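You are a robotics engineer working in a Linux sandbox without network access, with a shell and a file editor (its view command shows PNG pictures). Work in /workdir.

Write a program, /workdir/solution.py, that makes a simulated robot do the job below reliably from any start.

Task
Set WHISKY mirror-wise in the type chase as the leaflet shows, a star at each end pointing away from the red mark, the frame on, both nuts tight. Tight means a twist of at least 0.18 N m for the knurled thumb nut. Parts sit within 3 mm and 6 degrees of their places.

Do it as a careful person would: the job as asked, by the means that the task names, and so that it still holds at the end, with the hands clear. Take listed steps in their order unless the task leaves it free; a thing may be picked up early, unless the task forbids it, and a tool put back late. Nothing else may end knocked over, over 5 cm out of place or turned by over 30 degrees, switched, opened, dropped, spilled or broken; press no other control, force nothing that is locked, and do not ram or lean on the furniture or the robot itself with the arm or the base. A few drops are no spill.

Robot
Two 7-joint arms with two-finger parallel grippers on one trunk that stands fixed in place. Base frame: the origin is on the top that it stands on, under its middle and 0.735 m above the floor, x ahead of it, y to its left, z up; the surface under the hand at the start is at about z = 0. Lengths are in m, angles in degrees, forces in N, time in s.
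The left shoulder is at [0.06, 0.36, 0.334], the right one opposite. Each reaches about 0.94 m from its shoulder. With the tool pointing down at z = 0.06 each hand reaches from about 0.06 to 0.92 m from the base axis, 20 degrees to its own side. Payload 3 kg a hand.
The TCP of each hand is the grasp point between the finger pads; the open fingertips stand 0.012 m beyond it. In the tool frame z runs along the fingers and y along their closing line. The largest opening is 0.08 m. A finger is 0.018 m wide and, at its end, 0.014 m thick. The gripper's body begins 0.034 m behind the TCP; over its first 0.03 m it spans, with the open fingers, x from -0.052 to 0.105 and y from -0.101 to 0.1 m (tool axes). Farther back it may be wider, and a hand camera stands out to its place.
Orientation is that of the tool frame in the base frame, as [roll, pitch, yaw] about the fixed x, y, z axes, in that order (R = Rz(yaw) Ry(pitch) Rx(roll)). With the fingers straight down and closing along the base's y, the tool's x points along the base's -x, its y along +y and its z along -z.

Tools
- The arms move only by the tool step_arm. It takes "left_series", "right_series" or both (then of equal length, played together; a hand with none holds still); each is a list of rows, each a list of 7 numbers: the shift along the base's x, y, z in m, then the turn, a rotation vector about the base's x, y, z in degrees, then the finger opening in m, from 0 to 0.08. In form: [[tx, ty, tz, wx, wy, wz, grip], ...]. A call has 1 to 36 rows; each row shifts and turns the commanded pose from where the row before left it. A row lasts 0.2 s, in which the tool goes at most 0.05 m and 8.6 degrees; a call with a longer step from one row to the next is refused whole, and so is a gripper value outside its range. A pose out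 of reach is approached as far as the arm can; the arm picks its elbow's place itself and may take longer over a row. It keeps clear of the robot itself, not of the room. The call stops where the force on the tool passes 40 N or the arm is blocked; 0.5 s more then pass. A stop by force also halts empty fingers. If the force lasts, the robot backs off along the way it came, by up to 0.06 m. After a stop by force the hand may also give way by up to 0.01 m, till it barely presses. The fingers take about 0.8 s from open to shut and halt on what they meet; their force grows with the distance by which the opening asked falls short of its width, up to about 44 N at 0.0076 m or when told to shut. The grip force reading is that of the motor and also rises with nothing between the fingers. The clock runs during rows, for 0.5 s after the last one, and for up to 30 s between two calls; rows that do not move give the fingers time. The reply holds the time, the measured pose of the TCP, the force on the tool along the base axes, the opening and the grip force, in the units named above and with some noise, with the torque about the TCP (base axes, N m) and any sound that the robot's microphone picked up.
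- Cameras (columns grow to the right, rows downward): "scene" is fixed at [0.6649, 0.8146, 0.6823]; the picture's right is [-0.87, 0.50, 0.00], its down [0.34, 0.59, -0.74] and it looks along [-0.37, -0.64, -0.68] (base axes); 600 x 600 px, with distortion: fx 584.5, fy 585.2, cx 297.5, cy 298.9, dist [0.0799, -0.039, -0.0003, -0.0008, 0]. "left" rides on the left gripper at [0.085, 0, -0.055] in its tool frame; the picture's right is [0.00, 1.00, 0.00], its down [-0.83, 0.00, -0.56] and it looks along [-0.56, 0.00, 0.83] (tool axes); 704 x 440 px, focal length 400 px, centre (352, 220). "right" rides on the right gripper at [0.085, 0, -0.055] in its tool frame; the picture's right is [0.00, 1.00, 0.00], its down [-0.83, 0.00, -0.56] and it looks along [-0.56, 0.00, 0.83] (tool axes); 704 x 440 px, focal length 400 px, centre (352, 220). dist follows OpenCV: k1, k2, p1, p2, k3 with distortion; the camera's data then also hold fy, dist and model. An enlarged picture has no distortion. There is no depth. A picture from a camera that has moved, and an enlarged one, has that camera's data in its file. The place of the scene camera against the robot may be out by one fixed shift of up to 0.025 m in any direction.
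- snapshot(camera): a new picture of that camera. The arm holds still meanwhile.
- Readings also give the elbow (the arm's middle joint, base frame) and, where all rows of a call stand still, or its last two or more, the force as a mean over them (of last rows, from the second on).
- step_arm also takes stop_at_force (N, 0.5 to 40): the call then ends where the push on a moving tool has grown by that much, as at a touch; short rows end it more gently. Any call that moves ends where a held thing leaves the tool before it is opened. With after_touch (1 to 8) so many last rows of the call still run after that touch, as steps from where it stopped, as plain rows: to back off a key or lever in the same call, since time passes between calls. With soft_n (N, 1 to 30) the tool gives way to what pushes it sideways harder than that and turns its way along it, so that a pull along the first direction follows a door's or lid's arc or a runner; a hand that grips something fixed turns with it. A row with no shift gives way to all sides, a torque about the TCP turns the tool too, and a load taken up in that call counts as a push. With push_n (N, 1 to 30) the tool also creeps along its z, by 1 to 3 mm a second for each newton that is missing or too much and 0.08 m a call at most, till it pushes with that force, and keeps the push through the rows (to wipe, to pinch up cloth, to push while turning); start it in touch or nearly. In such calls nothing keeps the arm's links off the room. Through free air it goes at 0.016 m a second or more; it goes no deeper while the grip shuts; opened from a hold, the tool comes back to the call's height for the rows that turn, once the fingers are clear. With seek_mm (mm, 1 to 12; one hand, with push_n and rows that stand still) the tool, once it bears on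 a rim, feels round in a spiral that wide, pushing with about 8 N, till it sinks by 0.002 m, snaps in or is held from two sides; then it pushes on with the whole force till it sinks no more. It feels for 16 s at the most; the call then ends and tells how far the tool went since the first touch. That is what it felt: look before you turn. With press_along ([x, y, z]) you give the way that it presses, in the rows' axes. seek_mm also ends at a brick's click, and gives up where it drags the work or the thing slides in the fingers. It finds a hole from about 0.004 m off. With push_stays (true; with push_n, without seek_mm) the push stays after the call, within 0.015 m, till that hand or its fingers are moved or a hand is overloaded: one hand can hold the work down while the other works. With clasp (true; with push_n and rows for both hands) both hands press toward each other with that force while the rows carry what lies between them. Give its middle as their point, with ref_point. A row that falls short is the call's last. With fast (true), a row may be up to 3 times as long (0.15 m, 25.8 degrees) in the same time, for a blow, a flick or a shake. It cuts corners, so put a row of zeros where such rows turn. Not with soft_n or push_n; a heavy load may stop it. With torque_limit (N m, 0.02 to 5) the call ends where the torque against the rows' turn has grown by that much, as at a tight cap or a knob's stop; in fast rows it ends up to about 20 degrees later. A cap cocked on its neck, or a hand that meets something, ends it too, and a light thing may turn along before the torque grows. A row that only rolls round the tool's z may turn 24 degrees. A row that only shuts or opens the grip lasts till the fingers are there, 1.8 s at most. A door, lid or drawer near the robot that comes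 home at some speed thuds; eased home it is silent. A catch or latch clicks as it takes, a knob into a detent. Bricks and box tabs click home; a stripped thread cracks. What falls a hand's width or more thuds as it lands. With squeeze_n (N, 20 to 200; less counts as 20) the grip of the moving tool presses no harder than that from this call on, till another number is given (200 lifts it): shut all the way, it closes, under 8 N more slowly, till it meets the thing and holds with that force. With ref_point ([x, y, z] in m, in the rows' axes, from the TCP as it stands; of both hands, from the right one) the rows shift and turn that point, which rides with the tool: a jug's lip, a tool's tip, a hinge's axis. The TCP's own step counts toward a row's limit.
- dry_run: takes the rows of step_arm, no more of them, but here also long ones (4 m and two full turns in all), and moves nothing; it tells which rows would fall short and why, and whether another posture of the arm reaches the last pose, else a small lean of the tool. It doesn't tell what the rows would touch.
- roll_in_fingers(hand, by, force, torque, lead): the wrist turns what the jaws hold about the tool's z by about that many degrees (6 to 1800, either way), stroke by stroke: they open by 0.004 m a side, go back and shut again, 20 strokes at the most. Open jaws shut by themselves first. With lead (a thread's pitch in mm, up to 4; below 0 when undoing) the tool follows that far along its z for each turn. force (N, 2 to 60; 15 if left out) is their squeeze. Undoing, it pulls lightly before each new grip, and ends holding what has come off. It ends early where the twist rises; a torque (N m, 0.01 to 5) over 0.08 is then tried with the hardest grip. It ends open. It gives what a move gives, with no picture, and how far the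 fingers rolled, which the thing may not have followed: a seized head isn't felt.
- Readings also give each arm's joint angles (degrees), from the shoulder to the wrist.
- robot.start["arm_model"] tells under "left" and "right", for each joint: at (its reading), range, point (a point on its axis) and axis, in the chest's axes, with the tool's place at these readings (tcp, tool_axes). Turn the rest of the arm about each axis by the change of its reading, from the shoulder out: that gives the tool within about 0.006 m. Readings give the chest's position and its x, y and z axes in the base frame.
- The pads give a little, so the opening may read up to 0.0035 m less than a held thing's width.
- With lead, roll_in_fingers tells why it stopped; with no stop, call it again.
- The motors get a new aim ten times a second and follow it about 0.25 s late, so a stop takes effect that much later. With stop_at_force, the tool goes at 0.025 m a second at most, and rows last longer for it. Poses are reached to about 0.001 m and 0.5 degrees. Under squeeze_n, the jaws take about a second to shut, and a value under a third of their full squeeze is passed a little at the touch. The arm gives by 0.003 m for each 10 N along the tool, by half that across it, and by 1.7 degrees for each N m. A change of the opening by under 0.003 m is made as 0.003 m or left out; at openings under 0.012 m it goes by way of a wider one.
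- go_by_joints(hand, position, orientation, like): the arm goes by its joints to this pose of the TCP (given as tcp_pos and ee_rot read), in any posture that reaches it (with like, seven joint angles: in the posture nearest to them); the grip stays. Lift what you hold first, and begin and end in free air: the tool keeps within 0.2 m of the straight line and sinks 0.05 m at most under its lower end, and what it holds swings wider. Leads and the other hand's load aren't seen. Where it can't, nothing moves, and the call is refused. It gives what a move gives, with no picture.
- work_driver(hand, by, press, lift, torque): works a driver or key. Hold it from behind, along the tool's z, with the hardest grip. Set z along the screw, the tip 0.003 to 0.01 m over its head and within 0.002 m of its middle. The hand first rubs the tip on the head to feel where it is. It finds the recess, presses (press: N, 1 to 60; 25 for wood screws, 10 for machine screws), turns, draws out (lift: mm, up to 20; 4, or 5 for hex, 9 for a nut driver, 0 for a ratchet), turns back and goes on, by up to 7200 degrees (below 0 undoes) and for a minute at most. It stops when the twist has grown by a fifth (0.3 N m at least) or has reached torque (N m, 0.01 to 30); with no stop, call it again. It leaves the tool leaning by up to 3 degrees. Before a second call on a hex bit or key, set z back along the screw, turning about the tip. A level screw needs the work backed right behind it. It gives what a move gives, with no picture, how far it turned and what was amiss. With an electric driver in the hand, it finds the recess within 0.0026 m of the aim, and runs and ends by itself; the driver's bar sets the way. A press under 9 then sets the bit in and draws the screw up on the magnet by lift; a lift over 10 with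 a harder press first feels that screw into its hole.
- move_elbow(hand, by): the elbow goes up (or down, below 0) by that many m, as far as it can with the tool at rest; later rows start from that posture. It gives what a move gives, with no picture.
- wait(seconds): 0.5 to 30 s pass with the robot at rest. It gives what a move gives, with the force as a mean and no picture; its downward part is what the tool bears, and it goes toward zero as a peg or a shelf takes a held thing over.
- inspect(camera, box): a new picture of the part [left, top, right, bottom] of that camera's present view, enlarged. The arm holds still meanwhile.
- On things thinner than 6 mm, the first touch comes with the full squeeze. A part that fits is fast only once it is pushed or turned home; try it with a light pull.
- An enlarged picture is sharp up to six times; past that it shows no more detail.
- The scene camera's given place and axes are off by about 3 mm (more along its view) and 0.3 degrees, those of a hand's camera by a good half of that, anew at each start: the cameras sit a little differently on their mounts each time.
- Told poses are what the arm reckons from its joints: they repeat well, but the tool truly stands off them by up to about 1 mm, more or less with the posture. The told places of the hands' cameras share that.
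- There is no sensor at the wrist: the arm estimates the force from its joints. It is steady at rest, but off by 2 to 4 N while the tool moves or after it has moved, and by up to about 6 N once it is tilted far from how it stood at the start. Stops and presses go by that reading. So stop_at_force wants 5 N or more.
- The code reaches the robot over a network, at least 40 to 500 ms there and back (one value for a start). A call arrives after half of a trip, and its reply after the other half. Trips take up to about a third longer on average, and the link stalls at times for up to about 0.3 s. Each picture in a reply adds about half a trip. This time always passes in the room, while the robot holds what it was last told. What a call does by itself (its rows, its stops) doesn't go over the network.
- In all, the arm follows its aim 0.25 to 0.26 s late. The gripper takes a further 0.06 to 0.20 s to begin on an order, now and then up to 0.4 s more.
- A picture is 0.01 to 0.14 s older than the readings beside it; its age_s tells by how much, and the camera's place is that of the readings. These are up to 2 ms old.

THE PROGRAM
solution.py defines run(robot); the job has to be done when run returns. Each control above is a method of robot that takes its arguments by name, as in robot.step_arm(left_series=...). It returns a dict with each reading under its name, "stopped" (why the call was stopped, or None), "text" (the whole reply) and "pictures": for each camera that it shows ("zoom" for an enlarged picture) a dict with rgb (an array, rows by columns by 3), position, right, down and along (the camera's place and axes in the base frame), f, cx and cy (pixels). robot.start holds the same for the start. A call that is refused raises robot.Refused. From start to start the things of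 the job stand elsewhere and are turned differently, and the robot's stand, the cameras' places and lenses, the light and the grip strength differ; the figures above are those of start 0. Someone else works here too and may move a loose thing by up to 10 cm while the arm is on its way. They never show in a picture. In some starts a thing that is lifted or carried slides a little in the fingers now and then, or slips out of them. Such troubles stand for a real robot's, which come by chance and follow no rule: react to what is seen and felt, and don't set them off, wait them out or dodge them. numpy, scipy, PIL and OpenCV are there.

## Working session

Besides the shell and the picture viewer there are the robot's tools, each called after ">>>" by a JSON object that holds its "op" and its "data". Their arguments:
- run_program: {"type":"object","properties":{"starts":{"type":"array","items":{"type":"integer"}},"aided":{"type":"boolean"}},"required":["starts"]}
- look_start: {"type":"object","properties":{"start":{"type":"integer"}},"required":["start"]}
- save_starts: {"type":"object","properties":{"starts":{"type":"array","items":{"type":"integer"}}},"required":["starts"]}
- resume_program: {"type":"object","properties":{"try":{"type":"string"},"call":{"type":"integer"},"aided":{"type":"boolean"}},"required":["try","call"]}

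Start 0 reads:
clock: 0.0
left_tcp_pos: [0.3876, 0.5142, 0.2896]
left_ee_rot: [-180.0, 0.0, -180.0]
left_force: [0.0, 0.0, 0.0]
left_torque: [0.0, 0.0, 0.0]
left_width: 0.0801
left_gripper_force: 0.1
left_joint angles: [-26.5, -30.3, 1.3, 155.2, 0.8, 55.2, -25.8]
left_elbow: [-0.018, 0.3189, 0.648]
right_tcp_pos: [0.5393, 0.0423, 0.3405]
right_ee_rot: [179.7, 0.0, 179.7]
right_force: [0.0, 0.0, 0.0]
right_torque: [0.0, 0.0, 0.0]
right_width: 0.0801
right_gripper_force: 0.0
right_joint angles: [35.2, 13.1, 5.3, 100.2, -1.1, 66.6, 41.0]
right_elbow: [0.1801, -0.2659, 0.6231]
chest position: [-0.0001, -0.0001, 0.3339]
chest axes: [[1.0, 0.0, 0.0], [0.0, 1.0, 0.0], [0.0, 0.0, 1.0]]
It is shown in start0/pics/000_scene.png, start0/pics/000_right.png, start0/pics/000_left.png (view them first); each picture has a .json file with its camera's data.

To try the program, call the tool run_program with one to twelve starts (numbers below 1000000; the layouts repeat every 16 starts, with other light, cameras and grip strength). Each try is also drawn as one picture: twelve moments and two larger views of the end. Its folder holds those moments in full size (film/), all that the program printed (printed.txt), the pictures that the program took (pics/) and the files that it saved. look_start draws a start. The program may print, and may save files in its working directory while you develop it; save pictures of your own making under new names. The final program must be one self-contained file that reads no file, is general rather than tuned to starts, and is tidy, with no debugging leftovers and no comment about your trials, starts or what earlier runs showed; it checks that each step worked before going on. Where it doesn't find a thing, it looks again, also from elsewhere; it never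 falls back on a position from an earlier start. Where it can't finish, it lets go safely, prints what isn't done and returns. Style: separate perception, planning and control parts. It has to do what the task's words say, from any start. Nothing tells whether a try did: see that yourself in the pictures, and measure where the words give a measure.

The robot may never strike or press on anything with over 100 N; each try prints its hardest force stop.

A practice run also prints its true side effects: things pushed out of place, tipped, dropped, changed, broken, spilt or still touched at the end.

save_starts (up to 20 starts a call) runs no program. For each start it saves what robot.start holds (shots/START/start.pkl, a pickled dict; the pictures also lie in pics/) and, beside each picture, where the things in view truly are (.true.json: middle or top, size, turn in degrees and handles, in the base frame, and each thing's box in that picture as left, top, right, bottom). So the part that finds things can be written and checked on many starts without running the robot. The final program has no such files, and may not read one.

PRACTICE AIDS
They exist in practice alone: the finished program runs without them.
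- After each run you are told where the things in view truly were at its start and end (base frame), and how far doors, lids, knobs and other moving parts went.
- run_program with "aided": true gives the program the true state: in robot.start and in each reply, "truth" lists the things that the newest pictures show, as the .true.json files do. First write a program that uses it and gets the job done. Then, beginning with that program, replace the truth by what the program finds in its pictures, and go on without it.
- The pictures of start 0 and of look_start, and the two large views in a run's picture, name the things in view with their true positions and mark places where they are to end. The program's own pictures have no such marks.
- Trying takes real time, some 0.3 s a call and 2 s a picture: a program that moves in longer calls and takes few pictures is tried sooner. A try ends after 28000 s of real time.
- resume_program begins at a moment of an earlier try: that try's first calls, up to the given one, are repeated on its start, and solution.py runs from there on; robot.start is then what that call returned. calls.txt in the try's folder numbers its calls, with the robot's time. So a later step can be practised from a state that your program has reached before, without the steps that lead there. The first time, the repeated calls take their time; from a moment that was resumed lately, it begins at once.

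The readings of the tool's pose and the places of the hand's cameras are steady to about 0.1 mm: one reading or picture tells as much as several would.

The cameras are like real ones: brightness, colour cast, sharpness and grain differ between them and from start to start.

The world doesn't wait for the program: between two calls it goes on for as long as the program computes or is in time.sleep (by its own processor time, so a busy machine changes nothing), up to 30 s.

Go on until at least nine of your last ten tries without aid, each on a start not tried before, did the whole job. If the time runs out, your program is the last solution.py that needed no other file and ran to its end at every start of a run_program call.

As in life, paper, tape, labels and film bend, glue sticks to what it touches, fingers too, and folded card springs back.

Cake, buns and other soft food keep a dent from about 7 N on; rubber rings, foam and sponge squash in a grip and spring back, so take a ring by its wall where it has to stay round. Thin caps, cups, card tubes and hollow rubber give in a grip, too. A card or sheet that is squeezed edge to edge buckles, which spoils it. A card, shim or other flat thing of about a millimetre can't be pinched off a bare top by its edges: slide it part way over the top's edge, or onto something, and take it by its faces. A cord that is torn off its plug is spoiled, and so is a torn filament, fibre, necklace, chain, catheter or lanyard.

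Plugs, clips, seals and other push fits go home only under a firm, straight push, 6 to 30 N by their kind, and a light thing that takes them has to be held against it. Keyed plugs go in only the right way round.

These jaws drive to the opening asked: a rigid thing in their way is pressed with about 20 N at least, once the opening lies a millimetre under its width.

```bash
cd /workdir; ls -laR . | head -50; for f in start0/pics/*.json; do echo $f; cat $f; echo; done; nproc; python3 -c "import numpy, scipy, cv2, PIL; print(numpy.__version__, scipy.__version__, cv2.__version__, PIL.__version__)"; python3 --version
```

```text
.:
total 16
drwxr-xr-x  4 agent agent 4096 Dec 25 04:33 .
drwxr-xr-x 22 root  root  4096 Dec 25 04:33 ..
drwxr-xr-x  2 agent agent 4096 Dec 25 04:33 pics
drwxr-xr-x  3 agent agent 4096 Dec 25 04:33 start0

./pics:
total 8
drwxr-xr-x 2 agent agent 4096 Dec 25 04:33 .
drwxr-xr-x 4 agent agent 4096 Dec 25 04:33 ..

./start0:
total 12
drwxr-xr-x 3 agent agent 4096 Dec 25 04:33 .
drwxr-xr-x 4 agent agent 4096 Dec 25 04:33 ..
drwxr-xr-x 2 agent agent 4096 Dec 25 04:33 pics

./start0/pics:
total 1432
drwxr-xr-x 2 agent agent   4096 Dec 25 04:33 .
drwxr-xr-x 3 agent agent   4096 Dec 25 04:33 ..
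-rw-r--r-- 1 agent agent    196 Jan  1  1970 000_left.json
-rw-r--r-- 1 agent agent 469927 Jan  1  1970 000_left.png
-rw-r--r-- 1 agent agent    195 Jan  1  1970 000_right.json
-rw-r--r-- 1 agent agent 423523 Jan  1  1970 000_right.png
-rw-r--r-- 1 agent agent    277 Jan  1  1970 000_scene.json
-rw-r--r-- 1 agent agent 547615 Jan  1  1970 000_scene.png
start0/pics/000_left.json
{"position": [0.3027, 0.5142, 0.344], "right": [-0.0005, 1.0, -0.0019], "down": [0.8277, 0.0015, 0.5611], "along": [0.5611, -0.0013, -0.8277], "f": 399.7, "cx": 352.0, "cy": 220.0, "age_s": 0.096}
start0/pics/000_right.json
{"position": [0.454, 0.0433, 0.3961], "right": [0.0054, 1.0, 0.0031], "down": [0.8277, -0.0062, 0.5611], "along": [0.5611, -0.0004, -0.8278], "f": 399.7, "cx": 352.0, "cy": 220.0, "age_s": 0.073}
start0/pics/000_scene.json
{"position": [0.6649, 0.8146, 0.6823], "right": [-0.8676, 0.4972, 0.0], "down": [0.3362, 0.5867, -0.7367], "along": [-0.3663, -0.6392, -0.6762], "f": 584.5, "cx": 297.5, "cy": 298.9, "fy": 585.2, "dist": [0.0799, -0.039, -0.0003, -0.0008, 0], "model": "radial", "age_s": 0.079}
2
2.3.5 1.16.1 4.12.0 12.3.0
Python 3.13.15
```

View /workdir/start0/pics/000_scene.png

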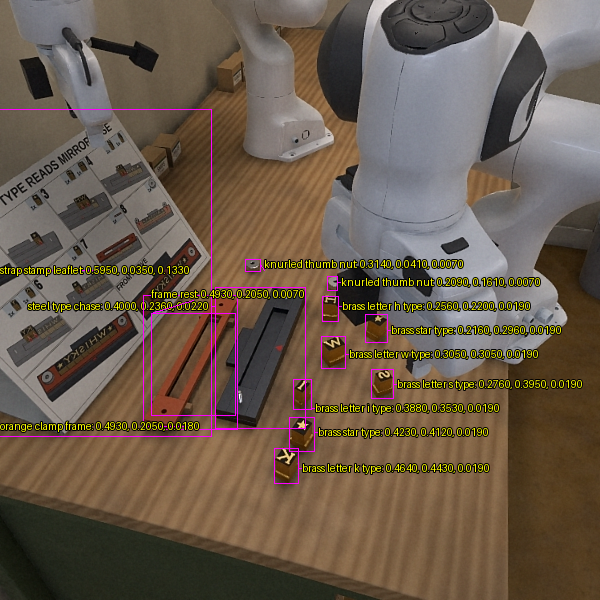

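View /workdir/start0/pics/000_right.png

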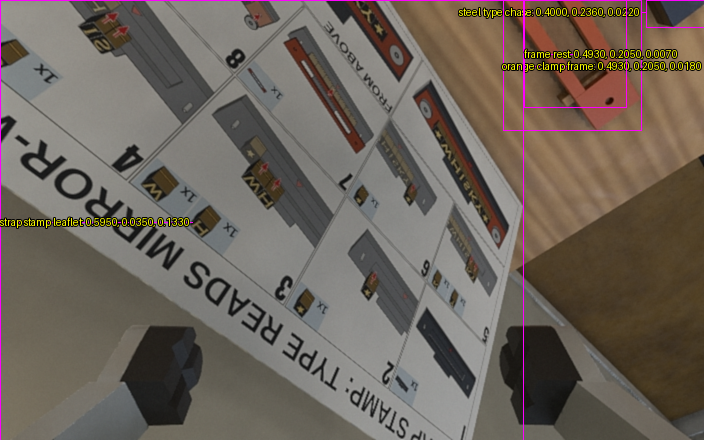

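View /workdir/start0/pics/000_left.png

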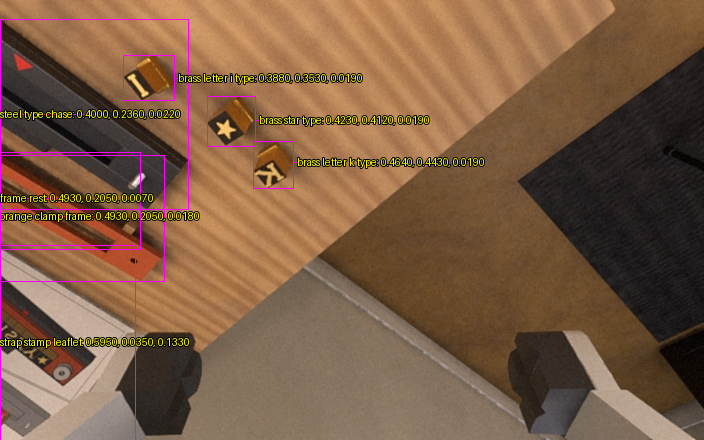

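>>> {"op": "save_starts", "data": {"starts": [0,1,2,3,4,5,6,7,8,9,10,11,12,13,14,15]}}

```text
shots/0: start.pkl, pics/000_scene.true.json, pics/000_right.true.json, pics/000_left.true.json
shots/1: start.pkl, pics/000_scene.true.json, pics/000_right.true.json, pics/000_left.true.json
shots/2: start.pkl, pics/000_scene.true.json, pics/000_right.true.json, pics/000_left.true.json
shots/3: start.pkl, pics/000_scene.true.json, pics/000_right.true.json, pics/000_left.true.json
shots/4: start.pkl, pics/000_scene.true.json, pics/000_right.true.json, pics/000_left.true.json
shots/5: start.pkl, pics/000_scene.true.json, pics/000_right.true.json, pics/000_left.true.json
shots/6: start.pkl, pics/000_scene.true.json, pics/000_right.true.json, pics/000_left.true.json
shots/7: start.pkl, pics/000_scene.true.json, pics/000_right.true.json, pics/000_left.true.json
shots/8: start.pkl, pics/000_scene.true.json, pics/000_right.true.json, pics/000_left.true.json
shots/9: start.pkl, pics/000_scene.true.json, pics/000_right.true.json, pics/000_left.true.json
shots/10: start.pkl, pics/000_scene.true.json, pics/000_right.true.json, pics/000_left.true.json
shots/11: start.pkl, pics/000_scene.true.json, pics/000_right.true.json, pics/000_left.true.json
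shots/12: start.pkl, pics/000_scene.true.json, pics/000_right.true.json, pics/000_left.true.json
shots/13: start.pkl, pics/000_scene.true.json, pics/000_right.true.json, pics/000_left.true.json
shots/14: start.pkl, pics/000_scene.true.json, pics/000_right.true.json, pics/000_left.true.json
shots/15: start.pkl, pics/000_scene.true.json, pics/000_right.true.json, pics/000_left.true.json
```

```bash
cd /workdir; ls -R shots/0; for f in shots/0/pics/*.true.json; do echo $f; cat $f; echo; done; python3 -c "
import pickle
d=pickle.load(open('shots/0/start.pkl','rb'))
for k,v in d.items():
    if k=='pictures':
        for c,p in v.items(): print(c,{kk:(vv if kk!='rgb' else vv.shape) for kk,vv in p.items()})
    else: print(k,v)
"
```

```text
shots/0:
pics
start.pkl

shots/0/pics:
000_left.json
000_left.png
000_left.true.json
000_right.json
000_right.png
000_right.true.json
000_scene.json
000_scene.png
000_scene.true.json
shots/0/pics/000_left.true.json
{"time_s": 0.0, "things": [{"name": "steel type chase", "centre": [0.4, 0.236, 0.022], "size": [0.27, 0.082, 0.043], "yaw": -135.0, "tilt": 0, "foot_top_z": [0.0, 0.043], "box": [0, 19, 188, 209]}, {"name": "brass star type", "centre": [0.216, 0.296, 0.019], "size": [0.023, 0.026, 0.038], "yaw": -71.0, "tilt": 0, "foot_top_z": [0.0, 0.038]}, {"name": "brass letter k type", "centre": [0.464, 0.443, 0.019], "size": [0.022, 0.026, 0.038], "yaw": 121.0, "tilt": 0, "foot_top_z": [0.0, 0.038], "box": [253, 141, 293, 188]}, {"name": "brass letter s type", "centre": [0.276, 0.395, 0.019], "size": [0.017, 0.026, 0.038], "yaw": -97.0, "tilt": 0, "foot_top_z": [0.0, 0.038]}, {"name": "brass letter i type", "centre": [0.388, 0.353, 0.019], "size": [0.014, 0.026, 0.038], "yaw": -64.0, "tilt": 0, "foot_top_z": [0.0, 0.038], "box": [123, 55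, 174, 100]}, {"name": "brass letter h type", "centre": [0.256, 0.22, 0.019], "size": [0.024, 0.026, 0.038], "yaw": 142.0, "tilt": 0, "foot_top_z": [0.0, 0.038]}, {"name": "brass letter w type", "centre": [0.305, 0.305, 0.019], "size": [0.029, 0.026, 0.038], "yaw": 180.0, "tilt": 0, "foot_top_z": [0.0, 0.038]}, {"name": "brass star type", "centre": [0.423, 0.412, 0.019], "size": [0.023, 0.026, 0.038], "yaw": -149.0, "tilt": 0, "foot_top_z": [0.0, 0.038], "box": [207, 96, 255, 146]}, {"name": "orange clamp frame", "centre": [0.493, 0.205, 0.018], "size": [0.264, 0.044, 0.008], "yaw": -135.0, "tilt": 0, "foot_top_z": [0.014, 0.022], "box": [0, 155, 164, 281]}, {"name": "knurled thumb nut", "centre": [0.314, 0.041, 0.007], "size": [0.027, 0.027, 0.013], "yaw": -155.0, "tilt": 0, "foot_top_z": [0.0, 0.013]}, {"name": "knurled thumb nut", "centre": [0.209, 0.161, 0.007], "size": [0.027, 0.027, 0.013], "yaw": 80.0, "tilt": 0, "foot_top_z": [0.0, 0.013]}, {"name": "strap stamp leaflet", "centre": [0.595, 0.035, 0.133], "size": [0.42, 0.193, 0.265], "yaw": -142.0, "tilt": 0, "foot_top_z": [0.0, 0.265], "box": [0, 245, 135, 440]}, {"name": "frame rest", "centre": [0.493, 0.205, 0.007], "size": [0.19, 0.06, 0.014], "yaw": -135.0, "tilt": 0, "foot_top_z": [0.0, 0.014], "box": [0, 152, 140, 249]}]}
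shots/0/pics/000_right.true.json
{"time_s": 0.0, "things": [{"name": "steel type chase", "centre": [0.4, 0.236, 0.022], "size": [0.27, 0.082, 0.043], "yaw": -135.0, "tilt": 0, "foot_top_z": [0.0, 0.043], "box": [646, 0, 704, 27]}, {"name": "brass star type", "centre": [0.216, 0.296, 0.019], "size": [0.023, 0.026, 0.038], "yaw": -71.0, "tilt": 0, "foot_top_z": [0.0, 0.038]}, {"name": "brass letter k type", "centre": [0.464, 0.443, 0.019], "size": [0.022, 0.026, 0.038], "yaw": 121.0, "tilt": 0, "foot_top_z": [0.0, 0.038]}, {"name": "brass letter s type", "centre": [0.276, 0.395, 0.019], "size": [0.017, 0.026, 0.038], "yaw": -97.0, "tilt": 0, "foot_top_z": [0.0, 0.038]}, {"name": "brass letter i type", "centre": [0.388, 0.353, 0.019], "size": [0.014, 0.026, 0.038], "yaw": -64.0, "tilt": 0, "foot_top_z": [0.0, 0.038]}, {"name": "brass letter h type", "centre": [0.256, 0.22, 0.019], "size": [0.024, 0.026, 0.038], "yaw": 142.0, "tilt": 0, "foot_top_z": [0.0, 0.038]}, {"name": "brass letter w type", "centre": [0.305, 0.305, 0.019], "size": [0.029, 0.026, 0.038], "yaw": 180.0, "tilt": 0, "foot_top_z": [0.0, 0.038]}, {"name": "brass star type", "centre": [0.423, 0.412, 0.019], "size": [0.023, 0.026, 0.038], "yaw": -149.0, "tilt": 0, "foot_top_z": [0.0, 0.038]}, {"name": "orange clamp frame", "centre": [0.493, 0.205, 0.018], "size": [0.264, 0.044, 0.008], "yaw": -135.0, "tilt": 0, "foot_top_z": [0.014, 0.022], "box": [503, 0, 641, 130]}, {"name": "knurled thumb nut", "centre": [0.314, 0.041, 0.007], "size": [0.027, 0.027, 0.013], "yaw": -155.0, "tilt": 0, "foot_top_z": [0.0, 0.013]}, {"name": "knurled thumb nut", "centre": [0.209, 0.161, 0.007], "size": [0.027, 0.027, 0.013], "yaw": 80.0, "tilt": 0, "foot_top_z": [0.0, 0.013]}, {"name": "strap stamp leaflet", "centre": [0.595, 0.035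, 0.133], "size": [0.42, 0.193, 0.265], "yaw": -142.0, "tilt": 0, "foot_top_z": [0.0, 0.265], "box": [0, 0, 523, 440]}, {"name": "frame rest", "centre": [0.493, 0.205, 0.007], "size": [0.19, 0.06, 0.014], "yaw": -135.0, "tilt": 0, "foot_top_z": [0.0, 0.014], "box": [524, 0, 626, 107]}]}
shots/0/pics/000_scene.true.json
{"time_s": 0.0, "things": [{"name": "steel type chase", "centre": [0.4, 0.236, 0.022], "size": [0.27, 0.082, 0.043], "yaw": -135.0, "tilt": 0, "foot_top_z": [0.0, 0.043], "box": [215, 287, 305, 428]}, {"name": "brass star type", "centre": [0.216, 0.296, 0.019], "size": [0.023, 0.026, 0.038], "yaw": -71.0, "tilt": 0, "foot_top_z": [0.0, 0.038], "box": [365, 314, 387, 342]}, {"name": "brass letter k type", "centre": [0.464, 0.443, 0.019], "size": [0.022, 0.026, 0.038], "yaw": 121.0, "tilt": 0, "foot_top_z": [0.0, 0.038], "box": [274, 448, 298, 483]}, {"name": "brass letter s type", "centre": [0.276, 0.395, 0.019], "size": [0.017, 0.026, 0.038], "yaw": -97.0, "tilt": 0, "foot_top_z": [0.0, 0.038], "box": [371, 369, 393, 398]}, {"name": "brass letter i type", "centre": [0.388, 0.353, 0.019], "size": [0.014, 0.026, 0.038], "yaw": -64.0, "tilt": 0, "foot_top_z": [0.0, 0.038], "box": [293, 379, 311, 409]}, {"name": "brass letter h type", "centre": [0.256, 0.22, 0.019], "size": [0.024, 0.026, 0.038], "yaw": 142.0, "tilt": 0, "foot_top_z": [0.0, 0.038], "box": [322, 296, 338, 321]}, {"name": "brass letter w type", "centre": [0.305, 0.305, 0.019], "size": [0.029, 0.026, 0.038], "yaw": 180.0, "tilt": 0, "foot_top_z": [0.0, 0.038], "box": [321, 336, 345, 368]}, {"name": "brass star type", "centre": [0.423, 0.412, 0.019], "size": [0.023, 0.026, 0.038], "yaw": -149.0, "tilt": 0, "foot_top_z": [0.0, 0.038], "box": [289, 417, 314, 451]}, {"name": "orange clamp frame", "centre":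 [0.493, 0.205, 0.018], "size": [0.264, 0.044, 0.008], "yaw": -135.0, "tilt": 0, "foot_top_z": [0.014, 0.022], "box": [143, 295, 237, 429]}, {"name": "knurled thumb nut", "centre": [0.314, 0.041, 0.007], "size": [0.027, 0.027, 0.013], "yaw": -155.0, "tilt": 0, "foot_top_z": [0.0, 0.013], "box": [245, 259, 260, 271]}, {"name": "knurled thumb nut", "centre": [0.209, 0.161, 0.007], "size": [0.027, 0.027, 0.013], "yaw": 80.0, "tilt": 0, "foot_top_z": [0.0, 0.013], "box": [327, 276, 337, 290]}, {"name": "strap stamp leaflet", "centre": [0.595, 0.035, 0.133], "size": [0.42, 0.193, 0.265], "yaw": -142.0, "tilt": 0, "foot_top_z": [0.0, 0.265], "box": [-11, 109, 211, 436]}, {"name": "frame rest", "centre": [0.493, 0.205, 0.007], "size": [0.19, 0.06, 0.014], "yaw": -135.0, "tilt": 0, "foot_top_z": [0.0, 0.014], "box": [151, 313, 235, 415]}]}
stopped None
text clock: 0.0
left_tcp_pos: [0.3876, 0.5142, 0.2896]
left_ee_rot: [-180.0, 0.0, -180.0]
left_force: [0.0, 0.0, 0.0]
left_torque: [0.0, 0.0, 0.0]
left_width: 0.0801
left_gripper_force: 0.1
left_joint angles: [-26.5, -30.3, 1.3, 155.2, 0.8, 55.2, -25.8]
left_elbow: [-0.018, 0.3189, 0.648]
right_tcp_pos: [0.5393, 0.0423, 0.3405]
right_ee_rot: [179.7, 0.0, 179.7]
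right_force: [0.0, 0.0, 0.0]
right_torque: [0.0, 0.0, 0.0]
right_width: 0.0801
right_gripper_force: 0.0
right_joint angles: [35.2, 13.1, 5.3, 100.2, -1.1, 66.6, 41.0]
right_elbow: [0.1801, -0.2659, 0.6231]
chest position: [-0.0001, -0.0001, 0.3339]
chest axes: [[1.0, 0.0, 0.0], [0.0, 1.0, 0.0], [0.0, 0.0, 1.0]]
clock 0.0
left_tcp_pos [0.3876, 0.5142, 0.2896]
left_ee_rot [-180.0, 0.0, -180.0]
left_force [0.0, 0.0, 0.0]
left_torque [0.0, 0.0, 0.0]
left_width 0.0801
left_gripper_force 0.1
left_joint angles [-26.5, -30.3, 1.3, 155.2, 0.8, 55.2, -25.8]
left_elbow [-0.018, 0.3189, 0.648]
right_tcp_pos [0.5393, 0.0423, 0.3405]
right_ee_rot [179.7, 0.0, 179.7]
right_force [0.0, 0.0, 0.0]
right_torque [0.0, 0.0, 0.0]
right_width 0.0801
right_gripper_force 0.0
right_joint angles [35.2, 13.1, 5.3, 100.2, -1.1, 66.6, 41.0]
right_elbow [0.1801, -0.2659, 0.6231]
chest position [-0.0001, -0.0001, 0.3339]
chest axes [[1.0, 0.0, 0.0], [0.0, 1.0, 0.0], [0.0, 0.0, 1.0]]
scene {'position': array([0.6649, 0.8146, 0.6823]), 'right': array([-0.8676,  0.4972,  0.    ]), 'down': array([ 0.3362,  0.5867, -0.7367]), 'along': array([-0.3663, -0.6392, -0.6762]), 'f': 584.5, 'cx': 297.5, 'cy': 298.9, 'fy': 585.2, 'dist': array([ 0.0799, -0.039 , -0.0003, -0.0008,  0.    ]), 'model': 'radial', 'age_s': 0.079, 'rgb': (600, 600, 3)}
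right {'position': array([0.454 , 0.0433, 0.3961]), 'right': array([0.0054, 1.    , 0.0031]), 'down': array([ 0.8277, -0.0062,  0.5611]), 'along': array([ 5.611e-01, -4.000e-04, -8.278e-01]), 'f': 399.7, 'cx': 352.0, 'cy': 220.0, 'age_s': 0.073, 'rgb': (440, 704, 3)}
left {'position': array([0.3027, 0.5142, 0.344 ]), 'right': array([-5.0e-04,  1.0e+00, -1.9e-03]), 'down': array([0.8277, 0.0015, 0.5611]), 'along': array([ 0.5611, -0.0013, -0.8277]), 'f': 399.7, 'cx': 352.0, 'cy': 220.0, 'age_s': 0.096, 'rgb': (440, 704, 3)}
arm_model {'left': {'at': [-26.48, -30.31, 1.3, 155.16, 0.82, 55.16, -25.8], 'range': [[-164.0, 164.0], [-99.0, 99.0], [-164.0, 164.0], [6.0, 174.0], [-164.0, 164.0], [-33.0, 179.0], [-209.0, 119.0]], 'point': [[0.06, 0.36, 0.0], [0.06, 0.36, 0.0], [-0.0828, 0.2889, 0.2728], [-0.0182, 0.3189, 0.3145], [0.3084, 0.4757, 0.1627], [0.3084, 0.4757, 0.1627], [0.3876, 0.514, 0.0557]], 'axis': [[0.0, 0.0, -1.0], [-0.446, 0.8951, 0.0], [0.4518, 0.2251, -0.8633], [-0.4283, 0.9036, 0.0115], [-0.7387, -0.3574, 0.5715], [-0.4357, 0.9001, -0.0003], [0.0, 0.0003, 1.0]], 'slides': [False, False, False, False, False, False, False], 'tcp': [0.3876, 0.514, -0.0443], 'tool_axes': [[-1.0, -0.0006, 0.0], [-0.0006, 1.0, -0.0003], [0.0, -0.0003, -1.0]]}, 'right': {'at': [35.17, 13.13, 5.28, 100.21, -1.09, 66.55, 41.05], 'range': [[-164.0, 164.0], [-99.0, 99.0], [-164.0, 164.0], [6.0, 174.0], [-164.0, 164.0], [-33.0, 179.0], [-209.0, 119.0]], 'point': [[0.06, -0.36, 0.0], [0.06, -0.36, 0.0], [0.1187, -0.3187, 0.3078], [0.1797, -0.2664, 0.2891], [0.4725, -0.0159, 0.2131], [0.4725, -0.0159, 0.2131], [0.5392, 0.042, 0.1064]], 'axis': [[0.0, 0.0, 1.0], [-0.576, 0.8175, 0.0], [0.1857, 0.1308, 0.9739], [-0.6467, 0.7624, 0.0209], [0.6951, 0.6005, -0.3952], [-0.6526, 0.7577, 0.0035],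 [0.0, 0.0045, -1.0]], 'slides': [False, False, False, False, False, False, False], 'tcp': [0.5392, 0.0425, 0.0064], 'tool_axes': [[-1.0, 0.0054, 0.0001], [0.0054, 1.0, 0.0045], [0.0, 0.0045, -1.0]]}}
```

```bash
cd /workdir; mkdir -p tmp; cat > tmp/mont.py <<'E'
import pickle, numpy as np, cv2, json
ims=[]
for s in range(16):
    d=pickle.load(open(f'shots/{s}/start.pkl','rb'))
    im=d['pictures']['scene']['rgb'][:,:,::-1].copy()
    cv2.putText(im,str(s),(10,30),0,1,(0,255,255),2)
    ims.append(im)
    print('---',s,d['left_tcp_pos'],d['left_ee_rot'],d['right_tcp_pos'],d['right_ee_rot'],d['pictures']['scene']['position'], d['pictures']['scene']['along'],d['chest position'])
    t=json.load(open(f'shots/{s}/pics/000_scene.true.json'))
    for th in t['things']:
        print('   ',th['name'],th['centre'],th['size'],th['yaw'])
for k in range(4):
    a=np.vstack([np.hstack(ims[4*k:4*k+2]),np.hstack(ims[4*k+2:4*k+4])])
    cv2.imwrite(f'tmp/m{k}.png',a)
E
python3 tmp/mont.py
```

```text
--- 0 [0.3876, 0.5142, 0.2896] [-180.0, 0.0, -180.0] [0.5393, 0.0423, 0.3405] [179.7, 0.0, 179.7] [0.6649 0.8146 0.6823] [-0.3663 -0.6392 -0.6762] [-0.0001, -0.0001, 0.3339]
    steel type chase [0.4, 0.236, 0.022] [0.27, 0.082, 0.043] -135.0
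    brass star type [0.216, 0.296, 0.019] [0.023, 0.026, 0.038] -71.0
    brass letter k type [0.464, 0.443, 0.019] [0.022, 0.026, 0.038] 121.0
    brass letter s type [0.276, 0.395, 0.019] [0.017, 0.026, 0.038] -97.0
    brass letter i type [0.388, 0.353, 0.019] [0.014, 0.026, 0.038] -64.0
    brass letter h type [0.256, 0.22, 0.019] [0.024, 0.026, 0.038] 142.0
    brass letter w type [0.305, 0.305, 0.019] [0.029, 0.026, 0.038] 180.0
    brass star type [0.423, 0.412, 0.019] [0.023, 0.026, 0.038] -149.0
    orange clamp frame [0.493, 0.205, 0.018] [0.264, 0.044, 0.008] -135.0
    knurled thumb nut [0.314, 0.041, 0.007] [0.027, 0.027, 0.013] -155.0
    knurled thumb nut [0.209, 0.161, 0.007] [0.027, 0.027, 0.013] 80.0
    strap stamp leaflet [0.595, 0.035, 0.133] [0.42, 0.193, 0.265] -142.0
    frame rest [0.493, 0.205, 0.007] [0.19, 0.06, 0.014] -135.0
--- 1 [0.3591, 0.4796, 0.2906] [180.0, 0.0, 180.0] [0.5476, 0.0018, 0.3051] [-180.0, -0.1, -179.9] [-0.1096 -0.0607  0.5907] [ 0.7177  0.4092 -0.5634] [0.0, -0.0001, 0.334]
    steel type chase [0.466, 0.295, 0.022] [0.27, 0.082, 0.043] -135.0
    brass star type [0.276, 0.34, 0.019] [0.023, 0.026, 0.038] -99.0
    brass letter y type [0.29, 0.236, 0.019] [0.02, 0.026, 0.038] -129.0
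    brass letter k type [0.66, 0.487, 0.019] [0.022, 0.026, 0.038] -132.0
    brass letter s type [0.381, 0.332, 0.019] [0.017, 0.026, 0.038] 126.0
    brass letter i type [0.485, 0.523, 0.019] [0.014, 0.026, 0.038] 15.0
    brass letter h type [0.285, 0.177, 0.019] [0.024, 0.026, 0.038] -56.0
    brass letter w type [0.405, 0.398, 0.019] [0.029, 0.026, 0.038] -29.0
    brass star type [0.5, 0.438, 0.019] [0.023, 0.026, 0.038] 162.0
    orange clamp frame [0.604, 0.272, 0.018] [0.264, 0.044, 0.008] -136.0
    knurled thumb nut [0.352, 0.174, 0.007] [0.027, 0.027, 0.013] -46.0
    knurled thumb nut [0.356, 0.109, 0.007] [0.027, 0.027, 0.013] -162.0
    strap stamp leaflet [0.701, 0.123, 0.133] [0.42, 0.193, 0.265] -131.0
    small carton of rivets [0.543, -0.178, 0.025] [0.062, 0.046, 0.05] -131.0
    small carton of burrs [0.488, -0.234, 0.033] [0.062, 0.046, 0.066] -136.0
    frame rest [0.604, 0.272, 0.007] [0.19, 0.06, 0.014] -136.0
--- 2 [0.3943, 0.5717, 0.2982] [-180.0, 0.0, 180.0] [0.4777, 0.0849, 0.2685] [-180.0, 0.0, -179.9] [-0.4074 -0.108   0.9706] [ 0.6565  0.2298 -0.7184] [-0.0, -0.0, 0.334]
    steel type chase [0.395, 0.224, 0.022] [0.27, 0.082, 0.043] -135.0
    brass star type [0.333, 0.262, 0.019] [0.023, 0.026, 0.038] -145.0
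    brass letter y type [0.192, 0.146, 0.019] [0.02, 0.026, 0.038] 129.0
    brass letter k type [0.405, 0.38, 0.019] [0.022, 0.026, 0.038] -121.0
    brass letter s type [0.271, 0.205, 0.019] [0.017, 0.026, 0.038] -42.0
    brass letter i type [0.34, 0.356, 0.019] [0.014, 0.026, 0.038] 105.0
    brass letter h type [0.187, 0.287, 0.019] [0.024, 0.026, 0.038] -78.0
    brass letter w type [0.269, 0.288, 0.019] [0.029, 0.026, 0.038] -41.0
    brass star type [0.521, 0.442, 0.019] [0.023, 0.026, 0.038] -47.0
    orange clamp frame [0.505, 0.155, 0.018] [0.264, 0.044, 0.008] -128.0
    knurled thumb nut [0.318, 0.007, 0.007] [0.027, 0.027, 0.013] 13.0
    knurled thumb nut [0.35, 0.043, 0.007] [0.027, 0.027, 0.013] 134.0
    strap stamp leaflet [0.634, 0.035, 0.133] [0.42, 0.193, 0.265] -132.0
    frame rest [0.505, 0.155, 0.007] [0.19, 0.06, 0.014] -128.0
    small carton of rivets [0.472, -0.249, 0.025] [0.062, 0.046, 0.05] -131.0
--- 3 [0.3549, 0.4663, 0.3079] [180.0, 0.0, -179.9] [0.5138, 0.0756, 0.321] [180.0, 0.0, -179.9] [0.7964 0.8409 0.6812] [-0.437  -0.6058 -0.6649] [0.0001, -0.0, 0.3339]
    steel type chase [0.423, 0.307, 0.022] [0.27, 0.082, 0.043] -130.0
    brass star type [0.321, 0.325, 0.019] [0.023, 0.026, 0.038] 4.0
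    brass letter y type [0.228, 0.418, 0.019] [0.02, 0.026, 0.038] -82.0
    brass letter k type [0.585, 0.524, 0.019] [0.022, 0.026, 0.038] 146.0
    brass letter s type [0.395, 0.402, 0.019] [0.017, 0.026, 0.038] 66.0
    brass letter i type [0.457, 0.476, 0.019] [0.014, 0.026, 0.038] -123.0
    brass letter h type [0.328, 0.078, 0.019] [0.024, 0.026, 0.038] -61.0
    brass letter w type [0.398, 0.483, 0.019] [0.029, 0.026, 0.038] 51.0
    brass star type [0.526, 0.556, 0.019] [0.023, 0.026, 0.038] 90.0
    orange clamp frame [0.602, 0.298, 0.018] [0.264, 0.044, 0.008] -118.0
    knurled thumb nut [0.477, 0.168, 0.007] [0.027, 0.027, 0.013] 47.0
    knurled thumb nut [0.385, 0.044, 0.007] [0.027, 0.027, 0.013] -171.0
    strap stamp leaflet [0.705, 0.103, 0.133] [0.42, 0.193, 0.265] -137.0
    small carton of rivets [0.543, -0.178, 0.025] [0.062, 0.046, 0.05] -131.0
    frame rest [0.602, 0.298, 0.007] [0.19, 0.06, 0.014] -118.0
    small carton of burrs [0.488, -0.234, 0.033] [0.062, 0.046, 0.066] -136.0
--- 4 [0.3542, 0.5107, 0.2511] [-180.0, -0.1, -180.0] [0.5344, 0.0048, 0.2921] [180.0, 0.0, -180.0] [0.0742 0.1889 0.9598] [ 0.3273  0.0519 -0.9435] [0.0, 0.0, 0.3339]
    steel type chase [0.423, 0.261, 0.022] [0.27, 0.082, 0.043] -138.0
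    brass star type [0.269, 0.26, 0.019] [0.023, 0.026, 0.038] 14.0
    brass letter y type [0.189, 0.287, 0.019] [0.02, 0.026, 0.038] 105.0
    brass letter k type [0.445, 0.406, 0.019] [0.022, 0.026, 0.038] 171.0
    brass letter s type [0.253, 0.407, 0.019] [0.017, 0.026, 0.038] 65.0
    brass letter i type [0.229, 0.363, 0.019] [0.014, 0.026, 0.038] -24.0
    brass letter h type [0.118, 0.206, 0.019] [0.024, 0.026, 0.038] -152.0
    brass letter w type [0.37, 0.435, 0.019] [0.029, 0.026, 0.038] 45.0
    brass star type [0.327, 0.529, 0.019] [0.023, 0.026, 0.038] -173.0
    orange clamp frame [0.497, 0.177, 0.018] [0.264, 0.044, 0.008] -139.0
    knurled thumb nut [0.356, 0.071, 0.007] [0.027, 0.027, 0.013] 9.0
    knurled thumb nut [0.226, 0.169, 0.007] [0.027, 0.027, 0.013] 22.0
    strap stamp leaflet [0.602, 0.008, 0.133] [0.42, 0.193, 0.265] -137.0
    frame rest [0.497, 0.177, 0.007] [0.19, 0.06, 0.014] -139.0
--- 5 [0.4632, 0.4927, 0.3504] [179.8, 0.0, 179.8] [0.5473, 0.0216, 0.3204] [179.9, 0.1, -179.9] [0.6121 1.3218 0.772 ] [-0.2592 -0.8108 -0.5249] [0.0003, 0.0, 0.3341]
    steel type chase [0.394, 0.23, 0.022] [0.27, 0.082, 0.043] -129.0
    brass star type [0.21, 0.196, 0.019] [0.023, 0.026, 0.038] -165.0
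    brass letter y type [0.231, 0.1, 0.019] [0.02, 0.026, 0.038] 129.0
    brass letter k type [0.278, 0.506, 0.019] [0.022, 0.026, 0.038] 114.0
    brass letter s type [0.312, 0.3, 0.019] [0.017, 0.026, 0.038] -69.0
    brass letter i type [0.475, 0.397, 0.019] [0.014, 0.026, 0.038] -139.0
    brass letter h type [0.108, 0.216, 0.019] [0.024, 0.026, 0.038] 81.0
    brass letter w type [0.356, 0.329, 0.019] [0.029, 0.026, 0.038] 87.0
    brass star type [0.273, 0.405, 0.019] [0.023, 0.026, 0.038] 30.0
    orange clamp frame [0.559, 0.231, 0.018] [0.264, 0.044, 0.008] -130.0
    knurled thumb nut [0.375, 0.081, 0.007] [0.027, 0.027, 0.013] 133.0
    knurled thumb nut [0.356, 0.026, 0.007] [0.027, 0.027, 0.013] -39.0
    strap stamp leaflet [0.631, 0.032, 0.133] [0.42, 0.193, 0.265] -130.0
    frame rest [0.559, 0.231, 0.007] [0.19, 0.06, 0.014] -130.0
    small carton of rivets [0.472, -0.249, 0.025] [0.062, 0.046, 0.05] -131.0
--- 6 [0.3681, 0.5621, 0.2419] [180.0, 0.0, 180.0] [0.5978, 0.0197, 0.293] [-180.0, 0.0, 180.0] [0.6824 1.0021 0.4317] [-0.2823 -0.8829 -0.3753] [-0.0, 0.0001, 0.3341]
    steel type chase [0.457, 0.282, 0.022] [0.27, 0.082, 0.043] -138.0
    brass star type [0.305, 0.339, 0.019] [0.023, 0.026, 0.038] 31.0
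    brass letter y type [0.3, 0.264, 0.019] [0.02, 0.026, 0.038] 141.0
    brass letter k type [0.625, 0.471, 0.019] [0.022, 0.026, 0.038] 145.0
    brass letter s type [0.359, 0.316, 0.019] [0.017, 0.026, 0.038] -166.0
    brass letter i type [0.367, 0.428, 0.019] [0.014, 0.026, 0.038] -67.0
    brass letter h type [0.296, 0.183, 0.019] [0.024, 0.026, 0.038] 139.0
    brass letter w type [0.289, 0.405, 0.019] [0.029, 0.026, 0.038] 75.0
    brass star type [0.429, 0.517, 0.019] [0.023, 0.026, 0.038] 117.0
    orange clamp frame [0.592, 0.281, 0.018] [0.264, 0.044, 0.008] -135.0
    knurled thumb nut [0.451, 0.148, 0.007] [0.027, 0.027, 0.013] 136.0
    knurled thumb nut [0.332, 0.081, 0.007] [0.027, 0.027, 0.013] 119.0
    strap stamp leaflet [0.637, 0.097, 0.133] [0.42, 0.193, 0.265] -133.0
    frame rest [0.592, 0.281, 0.007] [0.19, 0.06, 0.014] -135.0
    small carton of snaps [0.432, -0.289, 0.029] [0.062, 0.046, 0.058] -138.0
--- 7 [0.4531, 0.4957, 0.3313] [180.0, 0.0, -180.0] [0.5631, 0.0874, 0.3317] [179.9, 0.0, -179.8] [0.6336 1.3195 0.7622] [-0.1827 -0.8225 -0.5386] [-0.0003, 0.0, 0.334]
    steel type chase [0.484, 0.301, 0.022] [0.27, 0.082, 0.043] -133.0
    brass star type [0.307, 0.194, 0.019] [0.023, 0.026, 0.038] -88.0
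    brass letter y type [0.199, 0.315, 0.019] [0.02, 0.026, 0.038] 43.0
    brass letter k type [0.468, 0.549, 0.019] [0.022, 0.026, 0.038] 112.0
    brass letter s type [0.342, 0.351, 0.019] [0.017, 0.026, 0.038] 10.0
    brass letter i type [0.41, 0.4, 0.019] [0.014, 0.026, 0.038] 67.0
    brass letter h type [0.228, 0.211, 0.019] [0.024, 0.026, 0.038] -133.0
    brass letter w type [0.371, 0.437, 0.019] [0.029, 0.026, 0.038] -61.0
    brass star type [0.434, 0.444, 0.019] [0.023, 0.026, 0.038] 98.0
    orange clamp frame [0.573, 0.246, 0.018] [0.264, 0.044, 0.008] -139.0
    knurled thumb nut [0.44, 0.046, 0.007] [0.027, 0.027, 0.013] 154.0
    knurled thumb nut [0.372, 0.118, 0.007] [0.027, 0.027, 0.013] -29.0
    strap stamp leaflet [0.671, 0.076, 0.133] [0.42, 0.193, 0.265] -132.0
    frame rest [0.573, 0.246, 0.007] [0.19, 0.06, 0.014] -139.0
    small carton of rivets [0.543, -0.178, 0.025] [0.062, 0.046, 0.05] -131.0
    small carton of burrs [0.488, -0.234, 0.033] [0.062, 0.046, 0.066] -136.0
--- 8 [0.4366, 0.542, 0.3497] [180.0, 0.0, -179.9] [0.5403, 0.0492, 0.3026] [180.0, 0.0, -179.9] [0.0449 0.2587 0.9572] [ 0.2933 -0.186  -0.9377] [-0.0001, -0.0002, 0.3341]
    steel type chase [0.331, 0.161, 0.022] [0.27, 0.082, 0.043] -136.0
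    brass star type [0.216, 0.228, 0.019] [0.023, 0.026, 0.038] -102.0
    brass letter y type [0.12, 0.136, 0.019] [0.02, 0.026, 0.038] 54.0
    brass letter k type [0.364, 0.319, 0.019] [0.022, 0.026, 0.038] -28.0
    brass letter s type [0.255, 0.194, 0.019] [0.017, 0.026, 0.038] 136.0
    brass letter i type [0.405, 0.366, 0.019] [0.014, 0.026, 0.038] -121.0
    brass letter h type [0.148, -0.072, 0.019] [0.024, 0.026, 0.038] -121.0
    brass letter w type [0.3, 0.261, 0.019] [0.029, 0.026, 0.038] -54.0
    brass star type [0.21, 0.402, 0.019] [0.023, 0.026, 0.038] 40.0
    orange clamp frame [0.471, 0.103, 0.018] [0.264, 0.044, 0.008] -132.0
    knurled thumb nut [0.293, -0.03, 0.007] [0.027, 0.027, 0.013] -1.0
    knurled thumb nut [0.206, -0.101, 0.007] [0.027, 0.027, 0.013] -68.0
    strap stamp leaflet [0.601, -0.005, 0.133] [0.42, 0.193, 0.265] -135.0
    frame rest [0.471, 0.103, 0.007] [0.19, 0.06, 0.014] -132.0
--- 9 [0.3879, 0.5578, 0.2679] [179.9, 0.0, 179.9] [0.5769, 0.0215, 0.2806] [-180.0, 0.0, 180.0] [0.6157 0.877  0.5945] [-0.3367 -0.7595 -0.5566] [0.0002, -0.0, 0.3339]
    steel type chase [0.359, 0.189, 0.022] [0.27, 0.082, 0.043] -135.0
    brass letter k type [0.4, 0.407, 0.019] [0.022, 0.026, 0.038] 68.0
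    brass letter s type [0.252, 0.318, 0.019] [0.017, 0.026, 0.038] 73.0
    brass letter i type [0.311, 0.395, 0.019] [0.014, 0.026, 0.038] -12.0
    brass letter h type [0.222, 0.051, 0.019] [0.024, 0.026, 0.038] -43.0
    brass letter w type [0.282, 0.274, 0.019] [0.029, 0.026, 0.038] -25.0
    brass star type [0.303, 0.474, 0.019] [0.023, 0.026, 0.038] 79.0
    orange clamp frame [0.481, 0.171, 0.018] [0.264, 0.044, 0.008] -132.0
    knurled thumb nut [0.356, 0.064, 0.007] [0.027, 0.027, 0.013] -146.0
    knurled thumb nut [0.322, -0.053, 0.007] [0.027, 0.027, 0.013] 108.0
    strap stamp leaflet [0.601, 0.035, 0.133] [0.42, 0.193, 0.265] -140.0
    frame rest [0.481, 0.171, 0.007] [0.19, 0.06, 0.014] -132.0
--- 10 [0.3354, 0.4688, 0.3346] [180.0, 0.0, -180.0] [0.6098, 0.0595, 0.2538] [-179.9, 0.0, -179.9] [-0.1208 -0.0386  0.6982] [ 0.621   0.3437 -0.7044] [0.0001, 0.0, 0.3341]
    steel type chase [0.414, 0.23, 0.022] [0.27, 0.082, 0.043] -133.0
    brass star type [0.279, 0.381, 0.019] [0.023, 0.026, 0.038] -140.0
    brass letter y type [0.273, 0.22, 0.019] [0.02, 0.026, 0.038] 42.0
    brass letter k type [0.516, 0.378, 0.019] [0.022, 0.026, 0.038] -84.0
    brass letter s type [0.251, 0.273, 0.019] [0.017, 0.026, 0.038] 135.0
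    brass letter i type [0.353, 0.348, 0.019] [0.014, 0.026, 0.038] -125.0
    brass letter h type [0.248, 0.071, 0.019] [0.024, 0.026, 0.038] -85.0
    brass letter w type [0.332, 0.279, 0.019] [0.029, 0.026, 0.038] -154.0
    brass star type [0.352, 0.405, 0.019] [0.023, 0.026, 0.038] 32.0
    orange clamp frame [0.502, 0.18, 0.018] [0.264, 0.044, 0.008] -135.0
    knurled thumb nut [0.357, 0.058, 0.007] [0.027, 0.027, 0.013] 154.0
    knurled thumb nut [0.311, -0.018, 0.007] [0.027, 0.027, 0.013] 163.0
    strap stamp leaflet [0.617, 0.038, 0.133] [0.42, 0.193, 0.265] -128.0
    frame rest [0.502, 0.18, 0.007] [0.19, 0.06, 0.014] -135.0
--- 11 [0.4575, 0.4918, 0.297] [180.0, 0.0, 179.9] [0.4849, 0.0126, 0.3083] [180.0, 0.0, 180.0] [0.5923 1.5681 1.0341] [-0.1729 -0.795  -0.5814] [0.0003, -0.0001, 0.334]
    steel type chase [0.386, 0.199, 0.022] [0.27, 0.082, 0.043] -135.0
    brass star type [0.212, 0.212, 0.019] [0.023, 0.026, 0.038] 27.0
    brass letter y type [0.237, 0.339, 0.019] [0.02, 0.026, 0.038] -138.0
    brass letter k type [0.395, 0.479, 0.019] [0.022, 0.026, 0.038] 102.0
    brass letter s type [0.298, 0.284, 0.019] [0.017, 0.026, 0.038] 126.0
    brass letter i type [0.373, 0.358, 0.019] [0.014, 0.026, 0.038] 106.0
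    brass letter h type [0.21, 0.29, 0.019] [0.024, 0.026, 0.038] -29.0
    brass letter w type [0.271, 0.378, 0.019] [0.029, 0.026, 0.038] -38.0
    brass star type [0.338, 0.422, 0.019] [0.023, 0.026, 0.038] -171.0
    orange clamp frame [0.525, 0.185, 0.018] [0.264, 0.044, 0.008] -123.0
    knurled thumb nut [0.326, -0.035, 0.007] [0.027, 0.027, 0.013] -147.0
    knurled thumb nut [0.238, 0.1, 0.007] [0.027, 0.027, 0.013] -72.0
    strap stamp leaflet [0.608, 0.034, 0.133] [0.42, 0.193, 0.265] -135.0
    frame rest [0.525, 0.185, 0.007] [0.19, 0.06, 0.014] -123.0
    small carton of rivets [0.472, -0.249, 0.025] [0.062, 0.046, 0.05] -131.0
    small carton of burrs [0.417, -0.304, 0.033] [0.062, 0.046, 0.066] -136.0
--- 12 [0.4366, 0.5158, 0.3373] [180.0, 0.0, 180.0] [0.5606, 0.0115, 0.3473] [-180.0, 0.0, 180.0] [0.3634 0.9427 0.4904] [ 0.0009 -0.8713 -0.4908] [0.0, 0.0, 0.3339]
    steel type chase [0.381, 0.245, 0.022] [0.27, 0.082, 0.043] -135.0
    brass star type [0.272, 0.289, 0.019] [0.023, 0.026, 0.038] 27.0
    brass letter y type [0.258, 0.237, 0.019] [0.02, 0.026, 0.038] -40.0
    brass letter k type [0.539, 0.387, 0.019] [0.022, 0.026, 0.038] 114.0
    brass letter s type [0.235, 0.323, 0.019] [0.017, 0.026, 0.038] -32.0
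    brass letter i type [0.361, 0.372, 0.019] [0.014, 0.026, 0.038] -102.0
    brass letter h type [0.256, 0.119, 0.019] [0.024, 0.026, 0.038] 30.0
    brass letter w type [0.343, 0.318, 0.019] [0.029, 0.026, 0.038] -159.0
    brass star type [0.351, 0.479, 0.019] [0.023, 0.026, 0.038] -105.0
    orange clamp frame [0.56, 0.26, 0.018] [0.264, 0.044, 0.008] -121.0
    knurled thumb nut [0.344, 0.027, 0.007] [0.027, 0.027, 0.013] 150.0
    knurled thumb nut [0.174, 0.116, 0.007] [0.027, 0.027, 0.013] 176.0
    strap stamp leaflet [0.639, 0.074, 0.133] [0.42, 0.193, 0.265] -132.0
    frame rest [0.56, 0.26, 0.007] [0.19, 0.06, 0.014] -121.0
    small carton of rivets [0.472, -0.249, 0.025] [0.062, 0.046, 0.05] -131.0
--- 13 [0.321, 0.4727, 0.3385] [180.0, -0.1, -180.0] [0.6171, 0.0275, 0.2424] [179.9, 0.1, 179.8] [0.6842 0.7175 0.7454] [-0.4261 -0.5634 -0.7078] [-0.0001, -0.0, 0.3341]
    steel type chase [0.359, 0.189, 0.022] [0.27, 0.082, 0.043] -135.0
    brass star type [0.204, 0.189, 0.019] [0.023, 0.026, 0.038] -110.0
    brass letter y type [0.186, 0.095, 0.019] [0.02, 0.026, 0.038] 88.0
    brass letter k type [0.423, 0.413, 0.019] [0.022, 0.026, 0.038] -112.0
    brass letter s type [0.318, 0.27, 0.019] [0.017, 0.026, 0.038] 31.0
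    brass letter i type [0.235, 0.266, 0.019] [0.014, 0.026, 0.038] 47.0
    brass letter h type [0.078, 0.161, 0.019] [0.024, 0.026, 0.038] -179.0
    brass letter w type [0.347, 0.388, 0.019] [0.029, 0.026, 0.038] 0.0
    brass star type [0.404, 0.35, 0.019] [0.023, 0.026, 0.038] -116.0
    orange clamp frame [0.492, 0.17, 0.018] [0.264, 0.044, 0.008] -133.0
    knurled thumb nut [0.339, 0.023, 0.007] [0.027, 0.027, 0.013] 137.0
    knurled thumb nut [0.229, -0.015, 0.007] [0.027, 0.027, 0.013] 102.0
    strap stamp leaflet [0.621, 0.004, 0.133] [0.42, 0.193, 0.265] -136.0
    frame rest [0.492, 0.17, 0.007] [0.19, 0.06, 0.014] -133.0
    small carton of rivets [0.437, -0.284, 0.025] [0.062, 0.046, 0.05] -131.0
--- 14 [0.4469, 0.4981, 0.3498] [180.0, 0.0, -180.0] [0.5895, 0.0203, 0.3044] [180.0, 0.0, 180.0] [-0.1908  0.1554  0.8446] [ 0.5491  0.0342 -0.8351] [-0.0001, 0.0001, 0.3339]
    steel type chase [0.358, 0.187, 0.022] [0.27, 0.082, 0.043] -132.0
    brass star type [0.189, 0.172, 0.019] [0.023, 0.026, 0.038] -109.0
    brass letter y type [0.248, 0.2, 0.019] [0.02, 0.026, 0.038] -136.0
    brass letter k type [0.466, 0.374, 0.019] [0.022, 0.026, 0.038] 15.0
    brass letter s type [0.186, 0.092, 0.019] [0.017, 0.026, 0.038] -28.0
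    brass letter i type [0.299, 0.278, 0.019] [0.014, 0.026, 0.038] 7.0
    brass letter h type [0.096, 0.135, 0.019] [0.024, 0.026, 0.038] 62.0
    brass star type [0.403, 0.409, 0.019] [0.023, 0.026, 0.038] 41.0
    orange clamp frame [0.533, 0.19, 0.018] [0.264, 0.044, 0.008] -127.0
    knurled thumb nut [0.302, -0.051, 0.007] [0.027, 0.027, 0.013] -139.0
    knurled thumb nut [0.369, -0.034, 0.007] [0.027, 0.027, 0.013] 166.0
    strap stamp leaflet [0.611, 0.0, 0.133] [0.42, 0.193, 0.265] -135.0
    frame rest [0.533, 0.19, 0.007] [0.19, 0.06, 0.014] -127.0
    small carton of rivets [0.437, -0.284, 0.025] [0.062, 0.046, 0.05] -131.0
--- 15 [0.4389, 0.5022, 0.35] [180.0, 0.0, -179.9] [0.5707, 0.0642, 0.2413] [180.0, 0.0, -179.9] [0.7755 0.9287 0.6574] [-0.4926 -0.6259 -0.6047] [0.0002, -0.0, 0.3342]
    steel type chase [0.413, 0.268, 0.022] [0.27, 0.082, 0.043] -137.0
    brass star type [0.246, 0.394, 0.019] [0.023, 0.026, 0.038] -18.0
    brass letter y type [0.246, 0.239, 0.019] [0.02, 0.026, 0.038] 56.0
    brass letter k type [0.428, 0.573, 0.019] [0.022, 0.026, 0.038] -162.0
    brass letter s type [0.303, 0.301, 0.019] [0.017, 0.026, 0.038] -32.0
    brass letter i type [0.305, 0.377, 0.019] [0.014, 0.026, 0.038] 134.0
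    brass letter h type [0.234, 0.126, 0.019] [0.024, 0.026, 0.038] 7.0
    brass letter w type [0.355, 0.355, 0.019] [0.029, 0.026, 0.038] 4.0
    brass star type [0.344, 0.49, 0.019] [0.023, 0.026, 0.038] -21.0
    orange clamp frame [0.507, 0.224, 0.018] [0.264, 0.044, 0.008] -138.0
    knurled thumb nut [0.407, 0.079, 0.007] [0.027, 0.027, 0.013] -120.0
    knurled thumb nut [0.305, 0.095, 0.007] [0.027, 0.027, 0.013] 177.0
    strap stamp leaflet [0.636, 0.063, 0.133] [0.42, 0.193, 0.265] -143.0
    frame rest [0.507, 0.224, 0.007] [0.19, 0.06, 0.014] -138.0
    small carton of burrs [0.417, -0.304, 0.033] [0.062, 0.046, 0.066] -136.0
```

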